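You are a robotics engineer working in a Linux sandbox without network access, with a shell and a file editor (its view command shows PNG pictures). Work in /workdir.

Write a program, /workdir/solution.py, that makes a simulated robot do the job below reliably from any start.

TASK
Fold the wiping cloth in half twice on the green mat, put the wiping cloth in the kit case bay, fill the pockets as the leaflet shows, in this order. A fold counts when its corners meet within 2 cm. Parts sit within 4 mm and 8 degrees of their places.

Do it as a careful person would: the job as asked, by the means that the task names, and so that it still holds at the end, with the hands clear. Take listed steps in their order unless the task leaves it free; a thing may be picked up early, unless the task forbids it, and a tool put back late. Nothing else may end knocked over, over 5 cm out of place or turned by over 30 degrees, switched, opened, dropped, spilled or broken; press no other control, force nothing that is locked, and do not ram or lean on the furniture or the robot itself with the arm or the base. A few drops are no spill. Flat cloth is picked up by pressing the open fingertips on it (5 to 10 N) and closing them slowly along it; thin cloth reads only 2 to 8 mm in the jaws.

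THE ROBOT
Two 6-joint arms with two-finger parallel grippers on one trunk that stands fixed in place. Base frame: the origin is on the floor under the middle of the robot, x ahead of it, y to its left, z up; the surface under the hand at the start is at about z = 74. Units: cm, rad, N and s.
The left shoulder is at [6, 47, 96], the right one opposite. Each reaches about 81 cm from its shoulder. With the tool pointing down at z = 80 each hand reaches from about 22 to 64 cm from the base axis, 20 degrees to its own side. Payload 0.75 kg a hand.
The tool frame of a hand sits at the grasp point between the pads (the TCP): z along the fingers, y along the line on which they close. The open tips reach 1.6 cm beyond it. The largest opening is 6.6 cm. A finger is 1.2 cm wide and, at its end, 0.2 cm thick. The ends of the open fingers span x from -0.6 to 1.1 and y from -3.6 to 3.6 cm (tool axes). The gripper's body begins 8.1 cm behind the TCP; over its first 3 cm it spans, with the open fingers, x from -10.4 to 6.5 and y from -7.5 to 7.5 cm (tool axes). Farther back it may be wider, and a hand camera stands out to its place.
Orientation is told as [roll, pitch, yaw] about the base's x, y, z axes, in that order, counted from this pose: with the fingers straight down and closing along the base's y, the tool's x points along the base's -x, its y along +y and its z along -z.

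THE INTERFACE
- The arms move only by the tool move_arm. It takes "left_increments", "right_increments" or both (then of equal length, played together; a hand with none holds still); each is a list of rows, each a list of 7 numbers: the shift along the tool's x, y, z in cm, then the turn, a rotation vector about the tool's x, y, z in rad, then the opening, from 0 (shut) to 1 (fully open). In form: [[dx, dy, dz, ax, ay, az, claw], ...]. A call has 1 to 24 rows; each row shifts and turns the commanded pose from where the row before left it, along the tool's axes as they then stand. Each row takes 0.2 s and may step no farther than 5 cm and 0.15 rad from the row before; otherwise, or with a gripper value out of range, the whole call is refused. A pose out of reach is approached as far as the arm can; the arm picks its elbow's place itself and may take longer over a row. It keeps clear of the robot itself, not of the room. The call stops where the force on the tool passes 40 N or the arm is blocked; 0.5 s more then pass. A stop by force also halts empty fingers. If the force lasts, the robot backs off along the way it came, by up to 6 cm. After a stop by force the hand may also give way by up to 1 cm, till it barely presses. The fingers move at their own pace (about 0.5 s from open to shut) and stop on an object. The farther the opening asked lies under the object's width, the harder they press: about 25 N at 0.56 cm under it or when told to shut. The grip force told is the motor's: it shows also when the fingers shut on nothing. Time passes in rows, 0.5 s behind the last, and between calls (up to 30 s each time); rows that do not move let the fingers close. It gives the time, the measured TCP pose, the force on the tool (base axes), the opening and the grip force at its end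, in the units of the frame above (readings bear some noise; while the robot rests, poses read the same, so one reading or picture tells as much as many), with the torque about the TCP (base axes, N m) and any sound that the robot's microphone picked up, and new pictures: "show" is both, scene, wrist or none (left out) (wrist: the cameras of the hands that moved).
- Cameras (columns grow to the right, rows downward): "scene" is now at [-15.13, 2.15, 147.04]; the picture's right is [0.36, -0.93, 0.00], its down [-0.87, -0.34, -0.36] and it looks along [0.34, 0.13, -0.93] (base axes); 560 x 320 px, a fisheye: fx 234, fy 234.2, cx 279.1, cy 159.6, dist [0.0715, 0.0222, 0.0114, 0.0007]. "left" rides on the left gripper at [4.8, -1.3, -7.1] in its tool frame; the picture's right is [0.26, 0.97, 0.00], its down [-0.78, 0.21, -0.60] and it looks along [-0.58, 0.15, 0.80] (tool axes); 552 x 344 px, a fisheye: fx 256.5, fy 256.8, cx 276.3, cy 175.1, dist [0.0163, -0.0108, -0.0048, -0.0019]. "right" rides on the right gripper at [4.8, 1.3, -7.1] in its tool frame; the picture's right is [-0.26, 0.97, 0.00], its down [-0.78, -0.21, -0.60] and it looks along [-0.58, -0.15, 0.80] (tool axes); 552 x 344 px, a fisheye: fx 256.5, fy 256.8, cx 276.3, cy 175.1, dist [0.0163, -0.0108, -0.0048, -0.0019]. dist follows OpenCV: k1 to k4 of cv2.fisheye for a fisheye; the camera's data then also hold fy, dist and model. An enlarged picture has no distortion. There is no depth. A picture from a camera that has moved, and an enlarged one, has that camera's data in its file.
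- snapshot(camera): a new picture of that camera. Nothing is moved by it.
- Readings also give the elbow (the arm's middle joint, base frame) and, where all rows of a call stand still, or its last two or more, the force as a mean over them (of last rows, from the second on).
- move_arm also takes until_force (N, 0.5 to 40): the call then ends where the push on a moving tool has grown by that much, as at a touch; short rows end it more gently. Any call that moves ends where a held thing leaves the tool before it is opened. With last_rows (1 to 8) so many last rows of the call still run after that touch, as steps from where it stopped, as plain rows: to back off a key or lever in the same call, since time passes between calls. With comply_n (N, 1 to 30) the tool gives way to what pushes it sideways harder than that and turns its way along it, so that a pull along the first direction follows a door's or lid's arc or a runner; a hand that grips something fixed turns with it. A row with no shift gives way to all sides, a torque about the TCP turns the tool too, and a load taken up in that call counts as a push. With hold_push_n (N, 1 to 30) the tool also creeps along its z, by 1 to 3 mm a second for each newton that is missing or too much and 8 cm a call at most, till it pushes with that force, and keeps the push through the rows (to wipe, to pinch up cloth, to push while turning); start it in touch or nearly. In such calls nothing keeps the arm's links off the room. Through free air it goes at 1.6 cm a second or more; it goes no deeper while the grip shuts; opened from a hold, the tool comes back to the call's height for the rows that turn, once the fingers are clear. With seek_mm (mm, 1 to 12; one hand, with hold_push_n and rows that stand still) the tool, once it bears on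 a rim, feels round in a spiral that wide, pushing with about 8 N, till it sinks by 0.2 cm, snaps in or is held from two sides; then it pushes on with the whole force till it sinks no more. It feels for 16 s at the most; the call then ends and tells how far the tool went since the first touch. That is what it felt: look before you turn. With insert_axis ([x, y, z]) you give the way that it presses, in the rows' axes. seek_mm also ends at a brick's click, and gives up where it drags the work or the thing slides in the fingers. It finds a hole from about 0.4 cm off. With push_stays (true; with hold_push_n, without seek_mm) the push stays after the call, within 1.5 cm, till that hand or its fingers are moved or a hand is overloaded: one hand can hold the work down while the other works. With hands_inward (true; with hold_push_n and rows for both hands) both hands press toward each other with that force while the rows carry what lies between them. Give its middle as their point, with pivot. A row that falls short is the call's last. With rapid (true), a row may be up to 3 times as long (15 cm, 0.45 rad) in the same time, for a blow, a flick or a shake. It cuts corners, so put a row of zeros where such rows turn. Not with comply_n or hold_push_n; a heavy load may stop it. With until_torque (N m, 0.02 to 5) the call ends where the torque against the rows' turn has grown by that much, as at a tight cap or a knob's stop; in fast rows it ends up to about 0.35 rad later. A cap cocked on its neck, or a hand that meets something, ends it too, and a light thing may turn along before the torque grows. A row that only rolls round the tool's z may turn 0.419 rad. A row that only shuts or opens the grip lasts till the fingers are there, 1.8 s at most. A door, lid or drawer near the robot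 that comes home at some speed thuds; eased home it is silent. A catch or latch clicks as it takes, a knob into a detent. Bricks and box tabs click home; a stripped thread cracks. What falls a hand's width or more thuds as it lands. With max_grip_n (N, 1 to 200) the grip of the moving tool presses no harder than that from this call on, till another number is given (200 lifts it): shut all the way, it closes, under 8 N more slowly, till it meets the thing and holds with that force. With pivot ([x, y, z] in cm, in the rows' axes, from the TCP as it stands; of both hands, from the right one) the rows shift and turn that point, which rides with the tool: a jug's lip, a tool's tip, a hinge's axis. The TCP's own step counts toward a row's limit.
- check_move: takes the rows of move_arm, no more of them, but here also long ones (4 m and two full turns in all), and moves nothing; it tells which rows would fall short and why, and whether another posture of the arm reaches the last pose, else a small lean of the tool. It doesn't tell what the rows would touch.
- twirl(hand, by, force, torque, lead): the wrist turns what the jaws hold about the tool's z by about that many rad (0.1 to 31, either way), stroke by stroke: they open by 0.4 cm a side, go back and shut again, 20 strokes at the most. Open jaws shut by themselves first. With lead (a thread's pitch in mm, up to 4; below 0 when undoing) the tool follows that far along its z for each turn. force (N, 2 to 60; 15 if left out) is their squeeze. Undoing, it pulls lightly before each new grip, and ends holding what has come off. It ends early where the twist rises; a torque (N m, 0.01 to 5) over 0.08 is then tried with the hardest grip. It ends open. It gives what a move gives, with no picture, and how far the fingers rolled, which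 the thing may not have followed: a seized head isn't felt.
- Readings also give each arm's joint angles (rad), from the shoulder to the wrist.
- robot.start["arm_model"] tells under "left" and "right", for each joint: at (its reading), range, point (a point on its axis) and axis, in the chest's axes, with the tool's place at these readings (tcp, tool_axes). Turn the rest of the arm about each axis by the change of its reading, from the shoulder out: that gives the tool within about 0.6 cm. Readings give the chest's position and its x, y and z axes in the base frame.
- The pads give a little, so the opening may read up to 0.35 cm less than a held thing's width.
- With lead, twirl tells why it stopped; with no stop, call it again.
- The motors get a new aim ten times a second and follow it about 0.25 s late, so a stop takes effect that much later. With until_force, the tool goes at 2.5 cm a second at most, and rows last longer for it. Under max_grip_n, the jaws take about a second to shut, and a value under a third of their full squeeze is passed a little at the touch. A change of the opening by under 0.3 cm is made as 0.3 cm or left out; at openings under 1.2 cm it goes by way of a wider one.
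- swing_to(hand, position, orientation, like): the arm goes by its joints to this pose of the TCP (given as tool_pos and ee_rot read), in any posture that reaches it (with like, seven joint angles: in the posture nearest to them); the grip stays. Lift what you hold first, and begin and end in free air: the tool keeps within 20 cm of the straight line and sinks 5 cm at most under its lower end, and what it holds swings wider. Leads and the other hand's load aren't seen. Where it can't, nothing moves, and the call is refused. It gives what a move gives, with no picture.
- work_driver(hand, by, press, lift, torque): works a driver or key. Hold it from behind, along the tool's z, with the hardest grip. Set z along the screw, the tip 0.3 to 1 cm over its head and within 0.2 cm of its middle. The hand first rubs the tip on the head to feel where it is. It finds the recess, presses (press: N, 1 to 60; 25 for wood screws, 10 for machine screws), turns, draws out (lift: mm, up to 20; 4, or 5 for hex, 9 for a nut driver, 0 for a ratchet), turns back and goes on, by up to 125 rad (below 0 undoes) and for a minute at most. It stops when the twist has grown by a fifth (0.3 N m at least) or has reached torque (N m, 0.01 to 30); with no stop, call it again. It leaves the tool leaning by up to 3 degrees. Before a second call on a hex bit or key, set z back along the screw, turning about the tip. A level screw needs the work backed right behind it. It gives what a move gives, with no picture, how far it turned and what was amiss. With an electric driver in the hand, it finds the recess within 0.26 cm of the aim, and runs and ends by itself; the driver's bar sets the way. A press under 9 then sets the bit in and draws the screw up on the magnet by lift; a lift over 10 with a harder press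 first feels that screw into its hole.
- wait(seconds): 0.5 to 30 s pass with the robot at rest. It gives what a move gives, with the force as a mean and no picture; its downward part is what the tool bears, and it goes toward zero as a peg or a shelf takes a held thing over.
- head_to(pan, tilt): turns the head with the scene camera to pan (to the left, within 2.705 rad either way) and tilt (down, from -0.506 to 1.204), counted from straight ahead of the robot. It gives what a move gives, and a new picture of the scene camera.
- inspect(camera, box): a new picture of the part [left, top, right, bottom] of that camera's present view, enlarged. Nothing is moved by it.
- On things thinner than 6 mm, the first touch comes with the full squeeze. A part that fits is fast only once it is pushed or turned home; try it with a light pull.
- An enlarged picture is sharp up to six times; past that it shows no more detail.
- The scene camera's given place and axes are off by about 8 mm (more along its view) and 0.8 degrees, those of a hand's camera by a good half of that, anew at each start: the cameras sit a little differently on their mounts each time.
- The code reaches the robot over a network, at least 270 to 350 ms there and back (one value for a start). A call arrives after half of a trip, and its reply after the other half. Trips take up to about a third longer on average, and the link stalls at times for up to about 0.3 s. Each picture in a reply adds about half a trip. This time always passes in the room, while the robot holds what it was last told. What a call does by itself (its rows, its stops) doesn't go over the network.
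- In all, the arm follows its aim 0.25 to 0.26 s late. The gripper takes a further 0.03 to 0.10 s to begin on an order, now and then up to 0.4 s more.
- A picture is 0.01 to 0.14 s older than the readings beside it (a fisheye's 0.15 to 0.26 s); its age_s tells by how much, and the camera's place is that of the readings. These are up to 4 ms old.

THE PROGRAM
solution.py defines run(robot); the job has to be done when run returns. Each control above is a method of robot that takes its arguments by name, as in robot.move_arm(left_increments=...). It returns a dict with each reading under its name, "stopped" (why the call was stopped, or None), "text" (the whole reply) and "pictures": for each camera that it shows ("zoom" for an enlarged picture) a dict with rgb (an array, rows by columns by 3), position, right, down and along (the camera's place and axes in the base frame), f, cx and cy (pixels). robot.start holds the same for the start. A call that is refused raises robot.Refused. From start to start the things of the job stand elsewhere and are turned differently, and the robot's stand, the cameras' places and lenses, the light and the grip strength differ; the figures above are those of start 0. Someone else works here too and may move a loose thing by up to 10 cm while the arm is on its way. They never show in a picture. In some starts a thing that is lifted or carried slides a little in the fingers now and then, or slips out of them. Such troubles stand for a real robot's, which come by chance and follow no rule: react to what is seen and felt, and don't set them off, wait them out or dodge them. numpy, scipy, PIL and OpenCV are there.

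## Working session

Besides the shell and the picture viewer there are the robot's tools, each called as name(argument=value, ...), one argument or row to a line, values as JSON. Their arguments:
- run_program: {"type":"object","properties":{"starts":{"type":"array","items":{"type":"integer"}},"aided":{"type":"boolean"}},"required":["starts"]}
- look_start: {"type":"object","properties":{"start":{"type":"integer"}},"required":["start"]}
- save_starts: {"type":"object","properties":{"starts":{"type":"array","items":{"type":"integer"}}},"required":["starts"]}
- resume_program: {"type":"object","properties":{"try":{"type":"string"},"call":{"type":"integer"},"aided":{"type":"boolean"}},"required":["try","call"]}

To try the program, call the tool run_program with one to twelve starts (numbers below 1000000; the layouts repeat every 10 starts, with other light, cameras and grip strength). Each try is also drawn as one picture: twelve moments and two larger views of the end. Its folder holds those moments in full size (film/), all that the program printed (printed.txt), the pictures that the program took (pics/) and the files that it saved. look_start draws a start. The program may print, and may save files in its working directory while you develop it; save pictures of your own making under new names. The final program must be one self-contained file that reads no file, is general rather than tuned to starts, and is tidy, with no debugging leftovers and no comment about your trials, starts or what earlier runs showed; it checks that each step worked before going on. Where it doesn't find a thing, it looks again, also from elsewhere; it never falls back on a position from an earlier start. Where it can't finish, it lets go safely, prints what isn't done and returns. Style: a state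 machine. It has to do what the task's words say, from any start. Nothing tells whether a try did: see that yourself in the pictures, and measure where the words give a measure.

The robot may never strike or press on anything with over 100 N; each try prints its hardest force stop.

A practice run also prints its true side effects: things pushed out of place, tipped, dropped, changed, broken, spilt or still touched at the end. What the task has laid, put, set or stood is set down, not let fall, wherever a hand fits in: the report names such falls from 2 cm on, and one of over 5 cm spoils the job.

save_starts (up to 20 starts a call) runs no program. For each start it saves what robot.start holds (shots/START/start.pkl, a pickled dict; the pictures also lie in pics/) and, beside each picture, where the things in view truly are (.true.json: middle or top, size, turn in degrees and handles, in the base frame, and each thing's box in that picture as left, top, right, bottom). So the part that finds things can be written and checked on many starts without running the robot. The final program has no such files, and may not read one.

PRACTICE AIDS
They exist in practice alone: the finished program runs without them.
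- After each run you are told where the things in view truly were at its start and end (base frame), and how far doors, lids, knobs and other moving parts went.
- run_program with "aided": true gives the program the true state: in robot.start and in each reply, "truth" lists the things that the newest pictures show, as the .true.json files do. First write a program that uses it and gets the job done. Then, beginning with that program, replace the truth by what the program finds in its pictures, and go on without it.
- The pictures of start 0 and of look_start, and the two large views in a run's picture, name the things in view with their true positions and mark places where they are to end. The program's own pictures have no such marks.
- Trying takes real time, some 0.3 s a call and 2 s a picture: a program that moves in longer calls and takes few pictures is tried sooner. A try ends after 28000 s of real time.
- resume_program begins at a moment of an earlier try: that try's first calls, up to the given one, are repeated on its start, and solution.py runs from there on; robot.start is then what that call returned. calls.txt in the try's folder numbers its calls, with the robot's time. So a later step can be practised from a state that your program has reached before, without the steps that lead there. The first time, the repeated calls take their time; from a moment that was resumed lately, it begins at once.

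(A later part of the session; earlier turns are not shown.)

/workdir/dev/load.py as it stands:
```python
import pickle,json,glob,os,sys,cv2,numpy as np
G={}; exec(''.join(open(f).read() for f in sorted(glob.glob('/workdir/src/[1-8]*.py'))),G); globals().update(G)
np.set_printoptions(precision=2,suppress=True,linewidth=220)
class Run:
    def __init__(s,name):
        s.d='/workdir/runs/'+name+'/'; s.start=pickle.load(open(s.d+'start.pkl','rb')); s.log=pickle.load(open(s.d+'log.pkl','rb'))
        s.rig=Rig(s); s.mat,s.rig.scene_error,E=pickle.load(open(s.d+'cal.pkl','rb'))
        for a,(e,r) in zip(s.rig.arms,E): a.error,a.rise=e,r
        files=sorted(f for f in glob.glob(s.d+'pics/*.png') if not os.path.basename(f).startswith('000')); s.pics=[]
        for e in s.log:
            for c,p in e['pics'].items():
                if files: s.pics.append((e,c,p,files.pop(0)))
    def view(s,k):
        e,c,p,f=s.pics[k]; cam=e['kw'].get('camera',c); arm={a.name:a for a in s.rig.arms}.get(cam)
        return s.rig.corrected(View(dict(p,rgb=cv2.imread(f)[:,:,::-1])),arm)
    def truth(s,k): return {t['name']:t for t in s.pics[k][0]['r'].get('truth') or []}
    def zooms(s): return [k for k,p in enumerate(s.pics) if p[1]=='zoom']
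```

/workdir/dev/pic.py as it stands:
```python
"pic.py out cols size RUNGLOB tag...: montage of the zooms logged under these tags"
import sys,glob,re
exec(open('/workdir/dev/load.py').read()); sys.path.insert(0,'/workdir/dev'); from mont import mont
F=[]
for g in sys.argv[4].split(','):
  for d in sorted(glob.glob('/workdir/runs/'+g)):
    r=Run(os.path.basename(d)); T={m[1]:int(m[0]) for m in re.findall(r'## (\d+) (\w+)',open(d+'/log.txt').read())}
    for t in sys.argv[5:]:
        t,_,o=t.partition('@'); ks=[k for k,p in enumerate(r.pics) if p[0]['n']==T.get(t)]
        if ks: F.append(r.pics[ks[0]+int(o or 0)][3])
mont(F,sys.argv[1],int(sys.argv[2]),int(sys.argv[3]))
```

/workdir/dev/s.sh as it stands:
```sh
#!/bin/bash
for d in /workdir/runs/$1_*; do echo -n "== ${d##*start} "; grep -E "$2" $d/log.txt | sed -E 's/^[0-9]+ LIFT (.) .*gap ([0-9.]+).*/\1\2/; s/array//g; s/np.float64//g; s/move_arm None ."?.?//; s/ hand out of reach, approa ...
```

```bash
cd /workdir; cat dev/e1[0-9].py | grep -n -i -E "hang|M1|def " | cut -c1-170 | head -60; grep -n "^def " dev/prim*.py | cut -c1-150
```

```text
1:def corners(rig):
3:def pinch_trials(rig):
20:def main(robot):
34:    def pose(p,h,t=1,f=0,wide=0):
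38:    def path(*ps): return {a:[p[a] for p in ps] for a in T}
42:    rig.move(path(*[pose(m+(s-m)*t,H+5,t) for t in np.linspace(0,1,4)]),step=2,still=3); cloth(rig,'hang2',end-e*8,50)
54:    def pose(p,h,t=1,lean=0): return tip_pose(R,at(p,74.8+h),rz(dy*t)@tilt(out,-lean)@rz(yaw)@TOOL_DOWN)
56:    rig.move({R:[pose(m,3,0,.3),pose(m-out*3,H*.7,0,.2),pose(m-out*5,H+8,0)]},step=1.5,still=2); state(rig,'LIFT',[R]); cloth(rig,'hang3',c,40)
62:def edge_pinch2(rig,E,n,op,force,thick,margin=.8):
71:def lay_fold(rig,K,n,Rs,edge,n2,thick,tag,targets,op=4.8,lead=.3,hrel=1.3):
76:    def pose(p,h,t=1,f=0,Q=None):
79:    def path(*ps): return {a:[p[a] for p in ps] for a in K}
84:    rig.move(path(*[pose(m2+(s-m2)*t,H+4,t) for t in np.linspace(0,1,5)]),step=2,still=5); state(rig,'hang'); cloth(rig,'hang'+tag,edge+n2*8,50)
97:def main(robot):
112:    def tg(C):
126:    def pose(p,h,t=1,lean=0): return tip_pose(R,at(p,74.8+h),rz(dy*t)@tilt(out,-lean)@rz(yaw)@TOOL_DOWN)
128:    rig.move({R:[pose(m,3,0,.3),pose(m-out*3,H*.7,0,.2),pose(m-out*5,H+8,0)]},step=1.5,still=2); state(rig,'LIFT',[R]); cloth(rig,'hang3',c,40)
134:def main(robot):
138:    if not m1(rig,mat): return
153:    def pose(t,h,fwd=0,lean=0): return {a:tipped(T[a]+(G[a]-T[a])*t+UP*h+n*fwd,tilt(n,lean)@rz(-.42*a.side*t*2)@Rs[a]) for a in E}
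154:    def path(*ps): return {a:[p[a] for p in ps] for a in E}
168:def main(robot):
175:    def near(tag): C=cloth(rig,tag,c,44); return {L:C[0],R:C[1]}
187:    def near(tag):
193:def main(robot):
200:    def near(tag): C=cloth(rig,tag,c,44); return {L:C[0],R:C[1]}
212:    def near(tag):
219:def main(robot):
224:def pat(rig,a,p,force,secs,lean=0):
228:def main(robot):
237:def main(robot):
252:def main(robot):
266:    if not hang_lay(rig,T,{a:G[a].R for a in G},d,-heading(x),np.array([max(mat[0]-18,30),Y,0]),.35,2.9,'2',lead=.1,shrink=1): return
269:def main(robot):
dev/prim.py:2:def margin(a,g):
dev/prim.py:4:def reachy(a,p,R,axis=None):
dev/prim.py:11:def tipped(tip,R): return Pose(tip-R[:,2]*TIP,R)
dev/prim.py:12:def tip_pose(a,tip,R): return tipped(tip,reachy(a,tip-R[:,2]*TIP,R).R)
dev/prim.py:13:def tip_of(a): return a.pose.p+a.pose.R[:,2]*TIP
dev/prim.py:14:def tilt(n,t): return turn(np.cross(n,UP)*t)
dev/prim.py:15:def edge_pinch(rig,a,e,n,yaw,op,force,thick,margin=.8,pinned=1):
dev/prim.py:26:def scan(rig,c,n,lo,hi,z=74.3,w=30):
dev/prim.py:29:def fold1(rig,mat,alpha,op=4.3,force=6):
dev/prim2.py:1:def park(rig,arms=None):
dev/prim2.py:3:def m1(rig,mat,op=4.3,force=6):
dev/prim2.py:24:def drag(rig,a,p,by,force=4,z=74.3,yaw=None):
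dev/prim2.py:36:def edge_pinch2(rig,E,n,op,force,thick,margin=.8):
dev/prim2.py:45:def sideways(a,p,n,least):
dev/prim2.py:52:def reachy(a,p,R,axis=None):
dev/prim2.py:58:def easy(a,g): return norm(g.p-g.R[:,2]*a.HAND-a.shoulder)<59 and a.inverse(g)[1]<1.16
dev/prim2.py:59:def sideways(a,p,n,least):
dev/prim2.py:66:def edge_pinch2(rig,E,op,force,thick,margin=.9):
dev/prim3.py:1:def slide(rig,P,c,to,dyaw,z,force=4):
dev/prim3.py:14:def fold(rig,far,near,n,thick,tag,lead,rel,op=4.8,inset=1.8,high=7,hrel=1.3,extra=0,stretch=.2,away=.5,fold_at=62.6):
dev/prim3.py:43:def flat(a,p,yaw,bias=0.):
dev/prim3.py:49:def transfer(rig,c,out,yaws,op=5.5):
dev/prim4.py:1:def spread(C): D=norm(C[:,None]-C[None]); return 'pairs %s diag %s'%(np.array([D[0,3],D[1,2],D[0,1],D[2,3]]).round(1),np.array([D[0,2],
dev/prim4.py:2:def carry(rig,e,out,c,angle,op=5.5,over=1.5,lean=.4,hrel=1.3):
dev/prim5.py:1:def spread(C): D=norm(C[:,None]-C[None]); return 'pairs %s diag %s'%(np.array([D[0,3],D[1,2],D[0,1],D[2,3]]).round(1),np.array([D[0,2],
dev/prim5.py:2:def axes(C):
dev/prim5.py:4:def fold_mid(rig,P,op,force,d,dyaw,end,thick,tag,lead=.4,over=3,shrink=.99):
dev/prim5.py:20:def letgo(rig,arms,d,rel=(1.5,2.4)):
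dev/prim5.py:23:def to_bay(rig,d,deep,mode,lead=.4):
dev/prim6.py:1:def leaned(a,tip,yaw,least):
dev/prim6.py:8:def gather(rig,G,op,force,step=.5):
dev/prim6.py:12:def hang_lay(rig,T,Rs,d,dyaw,end,thick,deep,tag,lead=.4,over=3,shrink=.99):
dev/prim6.py:24:def away(rig): rig.move({a:[Pose(at(a.pose.p+[3,8*a.side,0],94),a.pose.R),a.upright([34,33*a.side,98],-.8*a.side)] for a in rig.arms})
dev/prim6.py:25:def first_fold(rig,mat,Y,X=42):
dev/prim7.py:1:def level(a,tips,yaw,n,t):
dev/prim7.py:8:def scoop_plan(a,e,n,yaw,op,thick,least=0.,most=.5,margin=.9):
dev/prim7.py:14:def gather_plan(g,op):
dev/prim7.py:16:def close_along(rig,plans,force):
dev/prim7.py:27:def slide(rig,P,c,to,dyaw,z,force=4,stretch=.04):
dev/prim7.py:39:def lay2(rig,T,Rs,deep,d,dyaw,end,tag,lead=.1,over=3,thick=.35):
dev/prim7.py:51:def release(rig,ways,rel=(1.8,2.8)):
dev/prim7.py:55:def low_drag(rig,d,deep,lead=.3):
dev/prim8.py:2:def close_along(rig,plans,force):
dev/prim8.py:15:def lay(rig,T,Rs,deep,d,dyaw,end,tag,lead=.1,over=4,thick=.35,taut=1.):
dev/prim8.py:28:def first_fold(rig,mat,Y,X=38):
dev/prim8.py:42:def low_drag(rig,d,deep,lead=.3):
dev/prim8.py:57:def release(rig,ways,rel=(1.8,2.8)):
dev/prim8.py:60:def slide(rig,P,c,to,dyaw,z,force=4,stretch=.04):
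dev/prim8.py:73:def away(rig): rig.move({a:[tip_pose(a,at(a.pose.p+[0,8*a.side,0],92),a.pose.R),a.upright([34,33*a.side,98],-.8*a.side)] for a in rig.
```

```bash
cd /workdir; cat dev/e17.py dev/e18.py | cut -c1-260; for r in 020 021; do dev/s.sh $r 'MISS|VAR|LIFT' 110 | cut -c1-420; done
```

```text
def main(robot):
    rig=Rig(robot); mat=survey(rig); L,R=rig.arms; v=NO//10%10
    op2,f2=[(6.6,15),(5.2,15),(6.6,24),(5.2,24)][v%4]; mode=NO//100%2; way=-1; note('VAR',op2,f2,mode,way)
    rig.move({a:[a.upright([34,33*a.side,98],-1.2*a.side)] for a in rig.arms})
    C=cloth(rig,'start'); c=C.mean(0); x,y=axes(C); Y=[7,2,2,3,3,2,3,4.5,2,2][NO%10]
    if c[0]>45: slide(rig,{a:c+y*a.side*12 for a in rig.arms},c,[mat[0]-4.5,Y],-heading(x),74.15); park(rig); C=cloth(rig,'placed',c,44); c=C.mean(0); x,y=axes(C)
    d=np.array([way,0,0.]); X=39
    if not fold_mid(rig,{a:(c+y*a.side*14.1,heading(x)-1.571*a.side) for a in rig.arms},4.3,6,d,-heading(x),np.array([X+8*way,Y,0]),.15,'1'): return
    letgo(rig,rig.arms,d); park(rig)
    c=np.array([X,Y,74]); C=cloth(rig,'fold1',c,44); note('MISS1',(C[3]-C[0])[:2],(C[2]-C[1])[:2])
    y=unit((C[0]+C[3]-C[1]-C[2])*[1,1,0]); x=np.cross(y,UP); c=C.mean(0)+x*way*8; lo,hi=scan(rig,c,x,-12,12,z=74.5); c=c+x*(lo+hi)/2
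    d=np.array([0,-1.,0])
    if not fold_mid(rig,{R:(c,heading(x))},op2,f2,d,-heading(x),np.array([X,Y-6,0]),.35,'2'): return
    C=cloth(rig,'fold2',np.array([X,Y+2,74]),30); note('MISS2',(C-C.mean(0))[:,:2].round(1).tolist(),spread(C))
    to_bay(rig,d,op2/2-.3,mode)
def main(robot):
    rig=Rig(robot); mat=survey(rig); L,R=rig.arms; v=NO//10%10
    inset,force=[(1.0,12),(2.0,12),(1.0,20),(2.0,20)][v%4]; first=v//4%2; op=6.6; Y=[7,2,2,3,3,2,3,4.5,2,2][NO%10]; note('VAR',inset,force,first)
    C=first_fold(rig,mat,Y)
    if C is None: return
    x=unit((C[0]+C[3]-C[1]-C[2])*[1,1,0]); y=np.cross(UP,x); c=C.mean(0); lo,hi=scan(rig,c,y,-4,22,z=74.3,w=44); note('edges',lo,hi)
    T={R:at(c+y*(lo+inset),74.35),L:at(c+y*(hi-1.8),74.35)}
    G={a:tipped(T[a],leaned(a,T[a],heading(x)+1.571*a.side,.22)) for a in T}; note('lean',[np.degrees(np.arccos(-g.R[2,2])).round() for g in G.values()])
    rig.move({a:[a.upright([38,a.side*25,97],0),Pose(at(g.p+y*a.side*8,90),g.R),Pose(at(g.p,82),g.R)] for a,g in G.items()},opening=op)
    if first:
        g={L:G[L]}; press(rig,g,op,force); gather(rig,g,op,force); rise(rig,[L],3.5,step=1,still=1); cloth(rig,'tent',c,36)
        g={R:G[R]}; press(rig,g,op,force); gather(rig,g,op,force)
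    else: press(rig,G,op,force); gather(rig,G,op,force)
    d=np.array([-1.,0,0])
    if not hang_lay(rig,T,{a:G[a].R for a in G},d,-heading(x),np.array([max(mat[0]-18,30),Y,0]),.35,2.9,'2',lead=.1,shrink=1): return
    letgo(rig,rig.arms,d,(1.8,2.8)); rig.move({a:[Pose(at(a.pose.p+[3,10*a.side,0],94),a.pose.R),a.upright([36,30*a.side,98],0),a.upright([34,33*a.side,98],-.8*a.side)] for a in rig.arms})
    C=cloth(rig,'fold2',np.array([38,Y,74]),30); note('MISS2',(C-C.mean(0))[:,:2].round(1).tolist(),spread(C))
== 405 VAR 6.6 15 0 -1|l0.16|r0.22|MISS1 [ 0.3 -0.9] [ 0.2 -0.8]|r0.18|MISS2 [[0.2, 6.1], [-4.7, -11.0], [2.4, 0.8], [2.1, 4.2]] pairs [ 2.9 13.8 17.8 3.7] diag [ 5.7 16.8]|MISS3 pairs [13. 14.7 7.3 4.5] diag [12.5 15.6] 0.29 78.7|
== 414 VAR 5.2 15 0 -1|l0.24|r0.17|MISS1 [ 0.1 -1.1] [ 0.4 -1. ]|r0.17|MISS2 [[-9.2, 9.4], [2.1, -7.4], [2.6, -0.4], [4.6, -1.7]] pairs [17.7 7. 20.2 2.4] diag [15.3 6.2]|MISS3 pairs [12.4 10.2 2.3 1.6] diag [12. 10.8] 0.29 79.1|
== 420 VAR 6.6 24 0 -1|l0.22|r0.19|MISS1 [ 0.2 -0.7] [ 0.7 -0.4]|r0.96|MISS2 [[-1.5, -5.3], [4.6, -1.4], [-1.6, 3.7], [-1.4, 2.9]] pairs [8.7 8. 7.2 3.1] diag [9. 8.]|MISS3 pairs [8.7 7.3 9.4 3. ] diag [5.9 6.6] 0.29 78.0|
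== 437 VAR 5.2 24 0 -1|l0.3|r0.28|MISS1 [ 0.2 -0.8] [ 0.2 -0.8]|r0.0|
== 501 VAR 6.6 15 1 -1|l0.2|r0.24|MISS1 [ 1.7 -2.1] [ 0.2 -2.1]|r0.24|MISS2 [[-9.5, 8.0], [-0.8, -9.2], [4.5, 2.5], [5.9, -1.1]] pairs [17.9 12.8 19.3 3.9] diag [15. 10.5]|MISS3 pairs [14.5 7.7 7.6 1.9] diag [14.5 7.2] 0.29 79.4|
== 513 VAR 5.2 15 1 -1|l0.24|r0.24|MISS1 [ 0.1 -0.7] [ 0.4 -0.8]|r0.88|MISS2 [[-0.6, 6.6], [-2.1, -9.1], [-1.9, 2.1], [4.7, 0.3]] pairs [ 8.2 11.2 15.8 6.9] diag [ 4.7 11.6]|MISS3 pairs [10.4 5.1 8.2 4.7] diag [6.9 9.4] 0.3 80.2|
== 526 VAR 6.6 24 1 -1|l0.28|r0.25|MISS1 [ 0.4 -0.8] [ 0.5 -0.5]|r0.0|
== 532 VAR 5.2 24 1 -1|l0.29|r0.28|MISS1 [ 0. -0.5] [ 0.2 -0.5]|r0.18|MISS2 [[1.4, 7.9], [-5.0, -10.0], [4.7, -0.0], [-1.1, 2.2]] pairs [ 7.8 14. 19. 7.1] diag [ 8.7 13.6]|MISS3 pairs [10. 8.7 5.9 3.4] diag [13.3 6. ] 0.28 79.3|
== 605 VAR 1.0 12 0|l0.0|r0.21|
== 611 VAR 2.0 12 0|l0.23|r0.22|MISS1 [ 0.1 -0.8] [ 0.1 -0.8]|MISS1 [-0.9 -0.3] [-1.2 0.3]|r0.33|l0.39|MISS2 [[1.5, -0.1], [-0.2, 0.7], [-0.9, -0.7], [-0.4, -0.1]] pairs [2. 1.6 1.9 0.9] diag [2.5 0.9]|
== 620 VAR 1.0 20 0|l0.26|r0.26|MISS1 [ 0.2 -0.7] [ 0.4 -0.6]|MISS1 [-0.7 -0.2] [-0.8 -0.5]|r0.0|l0.17|
== 637 VAR 2.0 20 0|l0.22|r0.2|MISS1 [ 0.1 -0.6] [ 0.3 -0.5]|MISS1 [-0.7 -0.2] [-1.3 0. ]|r0.25|l0.28|MISS2 [[1.6, -0.2], [0.4, 1.2], [-1.2, -0.4], [-0.8, -0.8]] pairs [2.5 2.3 1.9 0.6] diag [2.9 2.3]|
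== 644 VAR 1.0 12 1|l0.27|r0.27|MISS1 [-0.2 -0.3] [ 0.7 -0.1]|MISS1 [-0.5 0. ] [-0.9 -0.5]|r0.59|l0.35|MISS2 [[4.4, 3.2], [1.7, 6.5], [-3.9, -3.9], [-2.2, -5.7]] pairs [11.1 11.8 4.3 2.5] diag [10.9 12.8]|
== 653 VAR 2.0 12 1|l0.23|r0.21|MISS1 [ 0. -2.] [ 0.1 -3.5]|MISS1 [-2.2 -0.3] [-3.9 -1.1]|r0.47|l0.3|MISS2 [[0.1, -0.6], [1.3, 1.2], [2.0, 0.5], [-3.4, -1.3]] pairs [3.6 1.6 2.3 5.7] diag [2.2 5.4]|
== 666 VAR 1.0 20 1|l0.25|r0.25|MISS1 [ 0.3 -0.8] [ 0.5 -0.5]|MISS1 [-0.9 -0.5] [-1.3 -0.5]|r0.4|l0.9|MISS2 [[-0.3, -1.5], [2.2, 2.7], [0.4, 0.0], [-2.2, -1.4]] pairs [1.9 3.2 4.9 3. ] diag [1.7 6. ]|
== 672 VAR 2.0 20 1|l0.22|r0.2|MISS1 [ 0.2 -0.3] [ 0.7 -0.1]|MISS1 [-0.3 -0.2] [-0.9 0.1]|r0.48|l0.36|MISS2 [[3.3, 0.4], [-2.6, -0.0], [-2.4, -0.6], [1.8, 0.3]] pairs [1.5 0.7 5.9 4.3] diag [5.8 4.4]|
== 708 VAR 1.0 12 0|l0.23|r0.19|MISS1 [ 0. -1.1] [-0.4 -1. ]|MISS1 [-1.2 -0.1] [-1.8 1.2]|r1.03|l0.38|MISS2 [[5.8, 3.0], [-2.8, 5.7], [-2.6, -3.2], [-0.4, -5.4]] pairs [10.4 8.9 9. 3.1] diag [10.4 11.4]|
== 749 VAR 1.0 12 1|l0.22|r0.22|MISS1 [ 0.4 -0.8] [ 1.4 -0.6]|MISS1 [-0.9 -0.5] [-1.8 -1.2]|r0.29|l0.29|MISS2 [[1.9, 2.8], [1.6, 3.2], [0.6, -1.8], [-4.1, -4.2]] pairs [9.2 5.1 0.5 5.3] diag [4.8 9.3]|
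```

```bash
cd /workdir; cat dev/e15.py dev/e16.py | cut -c1-300; cut -c1-200 runs/018_*/log.txt | tail -22; cut -c1-200 runs/019_*/log.txt | tail -22; python3 dev/pic.py view/a.png 5 380 '029_start1,029_start91,029_start35' lift2 top2 up2 laid2 fold2
```

```text
def main(robot):
    rig,mat=resume(robot,'017_start377'); C=cloth(rig,'fold2',np.array([38,0,74]),28); note(spread(C))
    n=np.array([-1.,0,0]); d=np.array([0,1.,0]); out=unit(n+d); c=C.mean(0)-n*8-d*8
    e=C.mean(0)+out*((C-C.mean(0))@out).max()
    carry(rig,e,out,c,.6)
def pat(rig,a,p,force,secs,lean=0):
    g=tipped(at(p,74.3),a.upright(at(p,76),-1.2*a.side,lean).R)
    rig.move({a:[Pose(g.p+UP*6,g.R)]},opening=0); rig.move({a:[Pose(g.p+UP*2.5,g.R)]},step=2,still=1); rig.move({a:[Pose(g.p+UP*.6,g.R)]},step=.5,still=1)
    rig.grip([a],[0]*int(secs*5),hold_push_n=force); state(rig,'pat',[a]); rise(rig,[a],7,step=2)
def main(robot):
    rig,mat=resume(robot,'017_start377'); L,R=rig.arms; c=np.array([36,4,74]); C=cloth(rig,'fold1',c,40)
    for back,force,secs in ((1.2,10,2),(3,20,4.6)):
        pat(rig,L,C[3]+[back,-.8,0],force,secs); park(rig,[L]); C=cloth(rig,'pat',c,40)
    for a,y,op,force in ((L,12,6.6,15),(R,-5,4.5,28),(L,3.5,6.6,28)):
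        g=flat(a,[32.4,y,75.9],0,.008); rig.move({a:[Pose(at(g.p,84),g.R)]},opening=op)
        pinch(rig,{a:g},op,force,.45); rise(rig,[a],6,step=1.5,still=2); state(rig,'LIFT',[a]); cloth(rig,'up',at(g.p,76),22)
        rig.move({a:[Pose(g.p+UP*1,g.R)]},step=1.5); rig.grip([a],[2,3,3]); rise(rig,[a],8); park(rig,[a])
    cloth(rig,'end',c,40)
## 2 fold2 [[28.3, 9.0, 76.1], [29.2, 9.0, 74.1], [28.9, 9.9, 74.3], [27.0, 9.7, 74.1]] 0.27 76.9 [1.  1.9 2.1 2.2 2.3 2.5]
pairs [2.5 1.  2.2 1.9] diag [2.1 2.3]
7 press r [28.56  9.09 76.08] tilt [12.5  2.1] F [-4.4 -9.7  8.2] Tx -0.18 gap 5.46 0.0
   off [array([0.09, 0.22, 0.08])]
8 shut r [30.26  7.79 76.1 ] tilt [13.1  3.1] F [0.3 8.9 9.7] Tx 0.06 gap 0.32 8.8
   depth [3.86]
yaw 0.7856018366025517 -1.248331989087261 [ 0.45  0.89 -0.  ]
9 LIFT r [ 32.9    4.08 100.15] tilt [10.1 10.1] F [ 0.1  0.9 -2.6] Tx -0.00 gap 0.32 7.5
## 10 hang3 [[32.2, 3.3, 99.7], [27.6, 8.5, 74.1], [26.8, 9.1, 74.6], [32.4, 3.8, 98.4]] 0.16 99.7 [ 1.1  1.4 25.  25.2 26.3 26.5]
## 13 half3 [[31.2, -28.0, 86.6], [34.5, -35.2, 74.9], [32.6, -32.4, 74.5], [31.4, -28.3, 85.1]] 0.22 86.6 [ 1.5  3.4 11.4 12.7 13.  14.1]
14 laid r [ 37.4  -19.5   77.59] tilt [-10.  -20.2] F [-3.6 -3.5  0.9] Tx -0.11 gap 0.32 8.2
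## 15 laid3 [[36.1, -19.0, 77.5], [37.7, -32.7, 75.4], [34.3, -29.3, 74.5], [36.1, -19.5, 76.1]] 0.28 80.1 [ 1.5  4.9 10.1 10.9 13.3 14. ]
## 19 bay [[37.9, -16.5, 76.7], [37.8, -31.5, 75.4], [34.5, -28.1, 74.5], [37.9, -17.7, 74.5]] 0.29 79.9 [ 2.5  4.8 10.9 12.3 13.8 15.1]
MISS3 pairs [ 2.5  4.8 15.1 10.9] diag [12.3 13.8] 0.29 79.9
wall 136.30859851837158
## 2 fold1 [[29.5, 20.2, 74.1], [30.2, -12.1, 74.1], [29.5, -12.0, 74.8], [29.7, 18.9, 75.7]] 0.53 75.8 [ 1.   2.1 30.9 31.  32.2 32.3]
6 pat l [31.1  17.73 76.01] tilt [ 0.3 -0.6] F [ 0.2 -1.9  8.3] Tx -0.08 gap 0.0 22.1
## 9 pat [[29.2, 20.5, 74.1], [30.1, -11.8, 74.1], [29.3, -11.8, 74.8], [29.3, 19.3, 75.7]] 0.53 75.8 [ 1.1  2.  31.1 31.2 32.3 32.3]
13 pat l [32.92 17.68 76.  ] tilt [ 1.4 -1.4] F [-4.9  5.1 22.3] Tx 0.06 gap 0.0 22.7
## 16 pat [[29.2, 20.5, 74.1], [30.1, -11.8, 74.1], [29.3, -11.7, 74.8], [29.3, 19.3, 75.7]] 0.52 75.8 [ 1.1  2.  31.  31.2 32.2 32.3]
21 press l [32.45 11.73 76.05] tilt [ 0.4 -0.5] F [-1.7  2.5 14.6] Tx -0.22 gap 6.58 0.6
   off [array([ 0.05, -0.27,  0.15])]
22 shut l [32.71 11.66 76.05] tilt [ 0.6 -0.9] F [-0.7  0.9 19.1] Tx -0.20 gap 0.91 29.0
23 LIFT l [31.92 12.65 79.33] tilt [-1.2  1.4] F [ 1.7 -3.1 -3.3] Tx 0.09 gap 0.84 28.3
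## 24 up [[26.9, 16.6, 74.1], [28.2, -8.9, 74.1], [27.1, -8.6, 74.8], [27.5, 15.4, 74.3]] 0.47 80.4 [ 1.3  1.4 24.  24.3 25.2 25.5]
33 press r [32.78 -4.27 75.92] tilt [1.  1.8] F [-5.  -8.6 30. ] Tx 0.89 gap 4.55 2.4
   off [array([0.38, 0.73, 0.02])]
34 shut r [33.05 -3.75 75.87] tilt [1.8 2.9] F [-0.7 -5.1 30.4] Tx 0.19 gap 0.73 8.9
35 LIFT r [31.79 -5.48 77.07] tilt [-1.  -1.6] F [ 3.4  4.1 -3. ] Tx -0.13 gap 0.38 29.0
## 36 up [[27.0, 19.8, 74.1], [27.7, -8.1, 74.1], [28.6, -7.4, 78.2], [27.4, 19.1, 75.1]] 0.48 78.2 [ 1.3  4.3 26.7 27.2 27.6 27.9]
45 press l [32.77  2.8  76.16] tilt [ 1.  -1.9] F [-5.3  7.8 30.3] Tx -1.24 gap 6.61 0.0
   off [array([ 0.37, -0.7 ,  0.26])]
46 shut l [33.28  2.37 76.09] tilt [ 1.7 -2.9] F [-1.   2.8 29.5] Tx -0.24 gap 0.7 14.6
47 LIFT l [31.99  4.12 77.18] tilt [-0.9  1.4] F [ 3.1 -4.8 -1.3] Tx 0.14 gap 0.21 29.3
## 48 up [[25.5, 17.9, 74.1], [27.7, -11.5, 74.1], [25.2, -9.0, 75.1], [25.7, 17.5, 75.2]] 0.5 77.3 [ 1.2  3.7 26.5 26.9 29.1 29.5]
## 53 end [[25.5, 17.9, 74.1], [27.7, -11.5, 74.1], [25.2, -9.0, 75.0], [25.7, 17.4, 75.2]] 0.5 77.3 [ 1.2  3.6 26.4 26.9 29.  29.5]
wall 221.46836853027344
```

View /workdir/view/a.png

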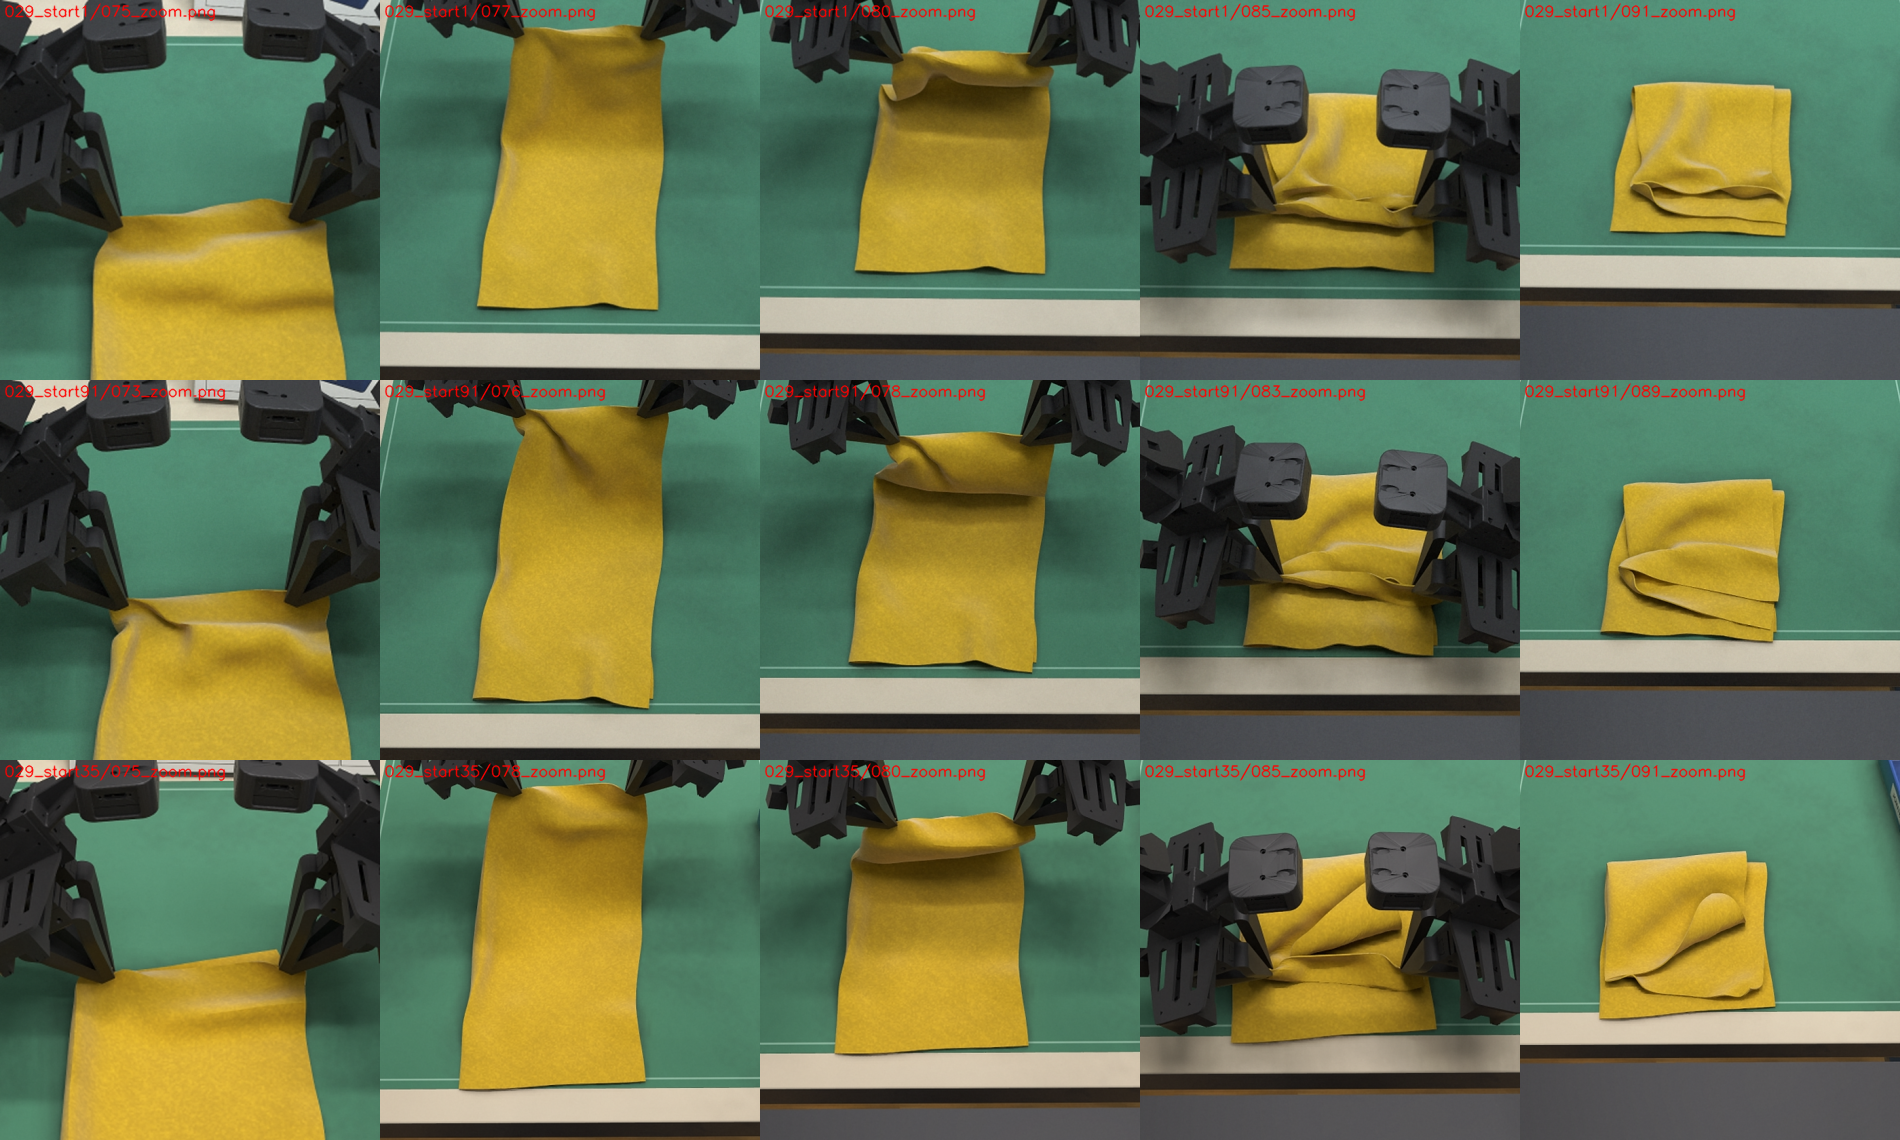

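```bash
cd /workdir; cat dev/e19.py dev/e20.py | cut -c1-300; for r in 022 023; do dev/s.sh $r 'MISS2|MISS3|VAR' 130 | cut -c1-330; done
```

```text
def main(robot):
    rig=Rig(robot); mat=survey(rig); L,R=rig.arms; v=NO//10%10; Y=[7,2,2,3,3,2,3,4.5,2,2][NO%10]
    kind='ABCF'[v%4]; tv=v//4%2; note('VAR',kind,tv)
    C=first_fold(rig,mat,Y)
    if C is None: return
    x=unit((C[0]+C[3]-C[1]-C[2])*[1,1,0]); y=np.cross(UP,x); c=C.mean(0); lo,hi=scan(rig,c,y,-4,22,z=74.3,w=44); note('edges',lo,hi)
    fr=lambda a,p,op:gather_plan(tipped(at(p,74.35),leaned(a,at(p,74.35),heading(x)+1.571*a.side,.22)),op)
    P={R:fr(R,c+y*(lo+2),5.2),L:fr(L,c+y*(hi-1.8),5.2 if kind=='F' else 4.3)}; deep={R:2.3,L:2.3 if kind=='F' else 1.85}; d=np.array([-1.,0,0]); ways={R:d,L:d}
    if kind in 'ABC': P[R]=scoop_plan(R,c+y*lo,y,heading(x),4.2,.8 if kind=='B' else .45,.15,.5 if kind=='B' else .3); deep[R]=.6; ways[R]=-y
    if kind=='C': P[L]=scoop_plan(L,c+y*hi,-y,heading(x),4.2,.45,.2,.3); deep[L]=.6; ways[L]=y
    rig.move({a:[a.upright([38,a.side*25,97],0),Pose(at(p[0][0].p+y*a.side*8,90),p[0][0].R)] for a,p in P.items()},opening=4.2)
    close_along(rig,P,12 if kind=='F' else 8)
    T={a:tip_of(a) for a in P}; T={a:T[a]-x*((T[a]-c)@x) for a in P}
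    if not lay2(rig,T,{a:P[a][0][-1].R for a in P},deep,d,-heading(x),np.array([max(mat[0]-18,30),Y,0]),'2'): return
    release(rig,ways); rig.move({a:[Pose(at(a.pose.p+[3,10*a.side,0],94),a.pose.R),a.upright([36,30*a.side,98],0),a.upright([34,33*a.side,98],-.8*a.side)] for a in rig.arms})
    C=cloth(rig,'fold2',np.array([38,Y,74]),30); note('MISS2',(C-C.mean(0))[:,:2].round(1).tolist(),spread(C))
    c=C.mean(0)-[7.5,0,0]; y=np.array([0,1.,0]); lo,hi=scan(rig,c,y,-5,22,z=74.3); e=c+y*lo
    P={R:scoop_plan(R,e,y,0,6.0,[.8,1.3][tv],0,.55,1.2)}; g=P[R][0][0]
    rig.move({R:[Pose(at(g.p,88),g.R)]},opening=6)
    close_along(rig,P,10); low_drag(rig,-y,2)
def main(robot):
    rig=Rig(robot); mat=survey(rig); L,R=rig.arms; v=NO//10%10; Y=[7,2,2,3,3,2,3,4.5,2,2][NO%10]
    inset=[1.5,2.5,3.3][v%3]; op=[4.6,6][v//3%2]; note('VAR',inset,op)
    C=first_fold(rig,mat,Y)
    if C is None: return
    x=-unit((C[0]+C[3]-C[1]-C[2])*[1,1,0]); y=np.cross(UP,x); c=C.mean(0); lo,hi=scan(rig,c,y,-4,22,z=74.3,w=44); note('edges',lo,hi)
    T={R:at(c+y*(lo+inset),74.35),L:at(c+y*(hi-1.8),74.35)}; d=np.array([-1.,0,0])
    P={a:gather_plan(tipped(T[a],leaned(a,T[a],heading(x)+1.571*a.side,.22)),op) for a in T}
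    rig.move({a:[a.upright([38,a.side*25,97],0),Pose(at(p[0][0].p+y*a.side*8,90),p[0][0].R)] for a,p in P.items()},opening=op)
    close_along(rig,P,11)
    if not lay(rig,T,{a:P[a][0][-1].R for a in P},op/2-.6,d,-heading(x),np.array([max(mat[0]-18,30),Y,0]),'2'): return
    release(rig,{R:d,L:d}); rig.move({a:[Pose(at(a.pose.p+[3,10*a.side,0],94),a.pose.R),a.upright([36,30*a.side,98],0),a.upright([34,33*a.side,98],-.8*a.side)] for a in rig.arms})
    C=cloth(rig,'fold2',np.array([38,Y,74]),30); note('MISS2',(C-C.mean(0))[:,:2].round(1).tolist(),spread(C))
    c=C.mean(0)-[7.5,0,0]; y=np.array([0,1.,0]); lo,hi=scan(rig,c,y,-5,22,z=74.3); e=c+y*lo
    P={R:scoop_plan(R,e,y,0,6.6,1.3,0,.55,.9)}; g=P[R][0][0]
    rig.move({R:[Pose(at(g.p,88),g.R)]},opening=6.6)
    close_along(rig,P,10); low_drag(rig,-y,2)
== 801 VAR A 0|MISS2 [[6.8, 3.8], [-5.9, 3.8], [-0.7, -1.2], [-0.1, -6.3]] pairs [12.2 7.2 12.7 5.1] diag [ 9. 11.6]|MISS3 [[3.4, 9.1], [-6.2, 6.6], [1.4, -0.0], [1.4, -15.6]] pairs [24.8 10.1 10. 15.6] diag [ 9.4 23.4] 0.4 79.4|
== 812 VAR B 0|MISS2 [[4.9, 14.3], [-2.4, 5.5], [-3.6, -11.1], [1.0, -8.6]] pairs [23.2 16.6 11.4 5.2] diag [26.8 14.5]|MISS3 [[-0.5, 10.5], [-0.4, -0.3], [-1.6, -4.7], [2.5, -5.5]] pairs [16.3 5.8 10.8 5.3] diag [15.6 5.9] 0.25 81.5|
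== 823 VAR C 0|MISS2 [[7.4, 6.1], [0.0, 1.8], [-8.5, -1.2], [1.1, -6.7]] pairs [14.3 9. 8.6 11.1] diag [17.5 8.6]|MISS3 [[-1.2, 10.3], [1.6, 3.5], [1.1, -0.2], [-1.4, -13.6]] pairs [24. 3.7 7.5 13.6] diag [10.9 17.4] 0.35 79.0|
== 834 VAR F 0|MISS2 [[3.7, 1.4], [-1.2, 3.4], [-2.0, -3.0], [-0.3, -2.0]] pairs [5.3 6.8 5.7 2. ] diag [7.2 5.9]|MISS3 [[2.7, 6.6], [0.7, -0.0], [-2.6, -2.9], [-0.8, -3.7]] pairs [11. 4.4 7. 2.2] diag [11. 3.9] 0.27 78.6|
== 847 VAR A 1|MISS2 [[-0.7, 9.1], [-2.8, 7.0], [1.2, -9.0], [2.4, -7.2]] pairs [16.6 16.5 3. 2.2] diag [18.2 15.1]|MISS3 [[1.4, 8.8], [-1.3, 7.4], [-0.9, -8.8], [0.8, -7.3]] pairs [16.2 16.2 3. 2.2] diag [17.8 14.8] 0.32 77.6|
== 858 VAR B 1|MISS2 [[4.3, 14.4], [-3.6, 3.7], [-0.8, -8.8], [0.1, -9.3]] pairs [24.1 12.8 13.3 1. ] diag [23.8 13.5]|MISS3 [[2.9, 12.1], [-0.5, 0.2], [-1.1, -5.5], [-1.3, -6.7]] pairs [19.2 5.7 12.4 1.1] diag [18.1 6.9] 0.27 78.3|
== 869 VAR C 1|MISS2 [[6.6, 0.3], [-6.0, 10.8], [-3.4, -3.4], [2.7, -7.7]] pairs [ 8.9 14.4 16.4 7.5] diag [10.7 20.4]|MISS3 [[9.2, 6.1], [-12.0, 8.5], [-2.3, -1.5], [5.0, -13.1]] pairs [19.9 14. 21.5 13.7] diag [14.1 27.5] 0.48 80.0|
== 870 VAR F 1|MISS2 [[4.5, -2.0], [-2.3, 0.8], [-4.0, 0.4], [1.8, 0.8]] pairs [3.9 1.7 7.3 5.8] diag [8.8 4.1]|MISS3 [[-0.4, -2.0], [-2.1, 1.6], [-3.1, 4.3], [5.5, -3.9]] pairs [ 6.2 3. 4. 11.9] diag [6.9 9.4] 0.26 78.2|
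== 885 VAR A 0|MISS2 [[6.7, 8.5], [-4.7, 6.9], [-3.9, -9.2], [1.8, -6.1]] pairs [15.4 16.1 11.5 6.5] diag [20.6 14.5]|MISS3 [[8.1, 5.6], [-3.6, 6.9], [-5.4, -7.0], [0.9, -5.5]] pairs [13.3 14. 11.8 6.4] diag [18.5 13.2] 0.3 77.8|
== 896 VAR B 0|MISS2 [[4.5, 3.4], [-2.3, -1.8], [-3.9, -3.8], [1.6, 2.3]] pairs [3.1 2.5 8.6 8.1] diag [11. 5.7]|MISS3 [[2.7, 10.0], [-2.0, -8.7], [-3.8, -8.1], [3.0, 6.8]] pairs [ 4.1 2.1 19.2 16.7] diag [19.3 16.4] 0.31 79.4|
== 921 VAR C 0|
== 972 VAR F 1|MISS2 [[1.0, -0.4], [0.2, 0.2], [-0.7, 0.4], [-0.4, -0.0]] pairs [1.5 0.9 1. 0.7] diag [1.9 0.7]|MISS3 [[0.9, -0.4], [0.0, 0.5], [-0.7, 1.1], [-0.2, -1.2]] pairs [1.3 0.9 1.3 2.3] diag [2.2 1.7] 0.27 77.2|
== 301 VAR 1.5 4.6|
== 309 VAR 1.5 4.6|
== 310 VAR 2.5 4.6|
== 312 VAR 2.5 4.6|
== 323 VAR 3.3 4.6|MISS2 [[-0.0, -2.8], [-1.3, -1.1], [-0.0, -0.2], [1.4, 4.1]] pairs [7. 1.7 2.4 4.8] diag [3.1 5.9]|MISS3 [[-0.5, -1.6], [-1.4, -1.3], [0.0, -0.5], [1.9, 3.4]] pairs [5.6 1.7 1.2 4.4] diag [1.8 5.7] 0.27 77.3|
== 325 VAR 3.3 4.6|MISS2 [[-0.4, -3.8], [0.2, -4.4], [4.2, 5.8], [-3.9, 2.4]] pairs [ 7.2 10.9 0.8 8.7] diag [10.6 7.9]|MISS3 [[-1.7, -3.3], [-0.9, -5.2], [3.5, 4.4], [-0.9, 4.1]] pairs [ 7.4 10.5 2.1 4.5] diag [9.3 9.2] 0.31 77.4|
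== 334 VAR 1.5 6|MISS2 [[0.4, -7.9], [3.1, -6.6], [2.2, 7.2], [-5.6, 7.2]] pairs [16.2 13.8 3. 7.9] diag [15.2 16.3]|MISS3 [[3.1, -12.8], [5.2, -11.9], [-1.7, 15.8], [-6.5, 8.9]] pairs [23.7 28.5 2.3 8.3] diag [28.9 23.9] 0.39 79.9|
== 336 VAR 1.5 6|
== 341 VAR 2.5 6|MISS2 [[-1.7, -0.9], [-0.2, -0.5], [1.3, 0.0], [0.6, 1.4]] pairs [3.3 1.6 1.6 1.6] diag [3.1 2.1]|MISS3 [[-13.4, 16.2], [3.3, -6.6], [5.3, -5.9], [4.9, -3.7]] pairs [27.1 2.1 28.2 2.2] diag [29. 3.3] 0.36 78.8|
== 347 VAR 2.5 6|
== 352 VAR 3.3 6|MISS2 [[-2.0, -2.3], [1.1, 0.6], [2.2, 2.3], [-1.2, -0.5]] pairs [2. 2. 4.2 4.4] diag [6.2 2.5]|MISS3 [[-0.7, 7.7], [0.4, -3.3], [1.9, -1.3], [-1.6, -3.1]] pairs [10.8 2.4 11. 3.9] diag [9.4 2. ] 0.27 77.3|
== 358 VAR 3.3 6|MISS2 [[-3.2, -2.8], [1.3, 0.9], [2.9, 2.1], [-0.9, -0.1]] pairs [3.5 2. 5.8 4.4] diag [7.8 2.4]|MISS3 [[-3.2, -1.7], [1.3, 0.3], [2.6, 1.7], [-0.7, -0.3]] pairs [2.8 2.2 4.9 4. ] diag [6.8 2.1] 0.3 77.7|
```

```bash
cd /workdir; python3 dev/pic.py view/a.png 6 320 '029_start1,029_start23,029_start46,029_start57,029_start91' twisted lift3@-1 lift3 half3 in3 bay
```

```text
(no output)
```

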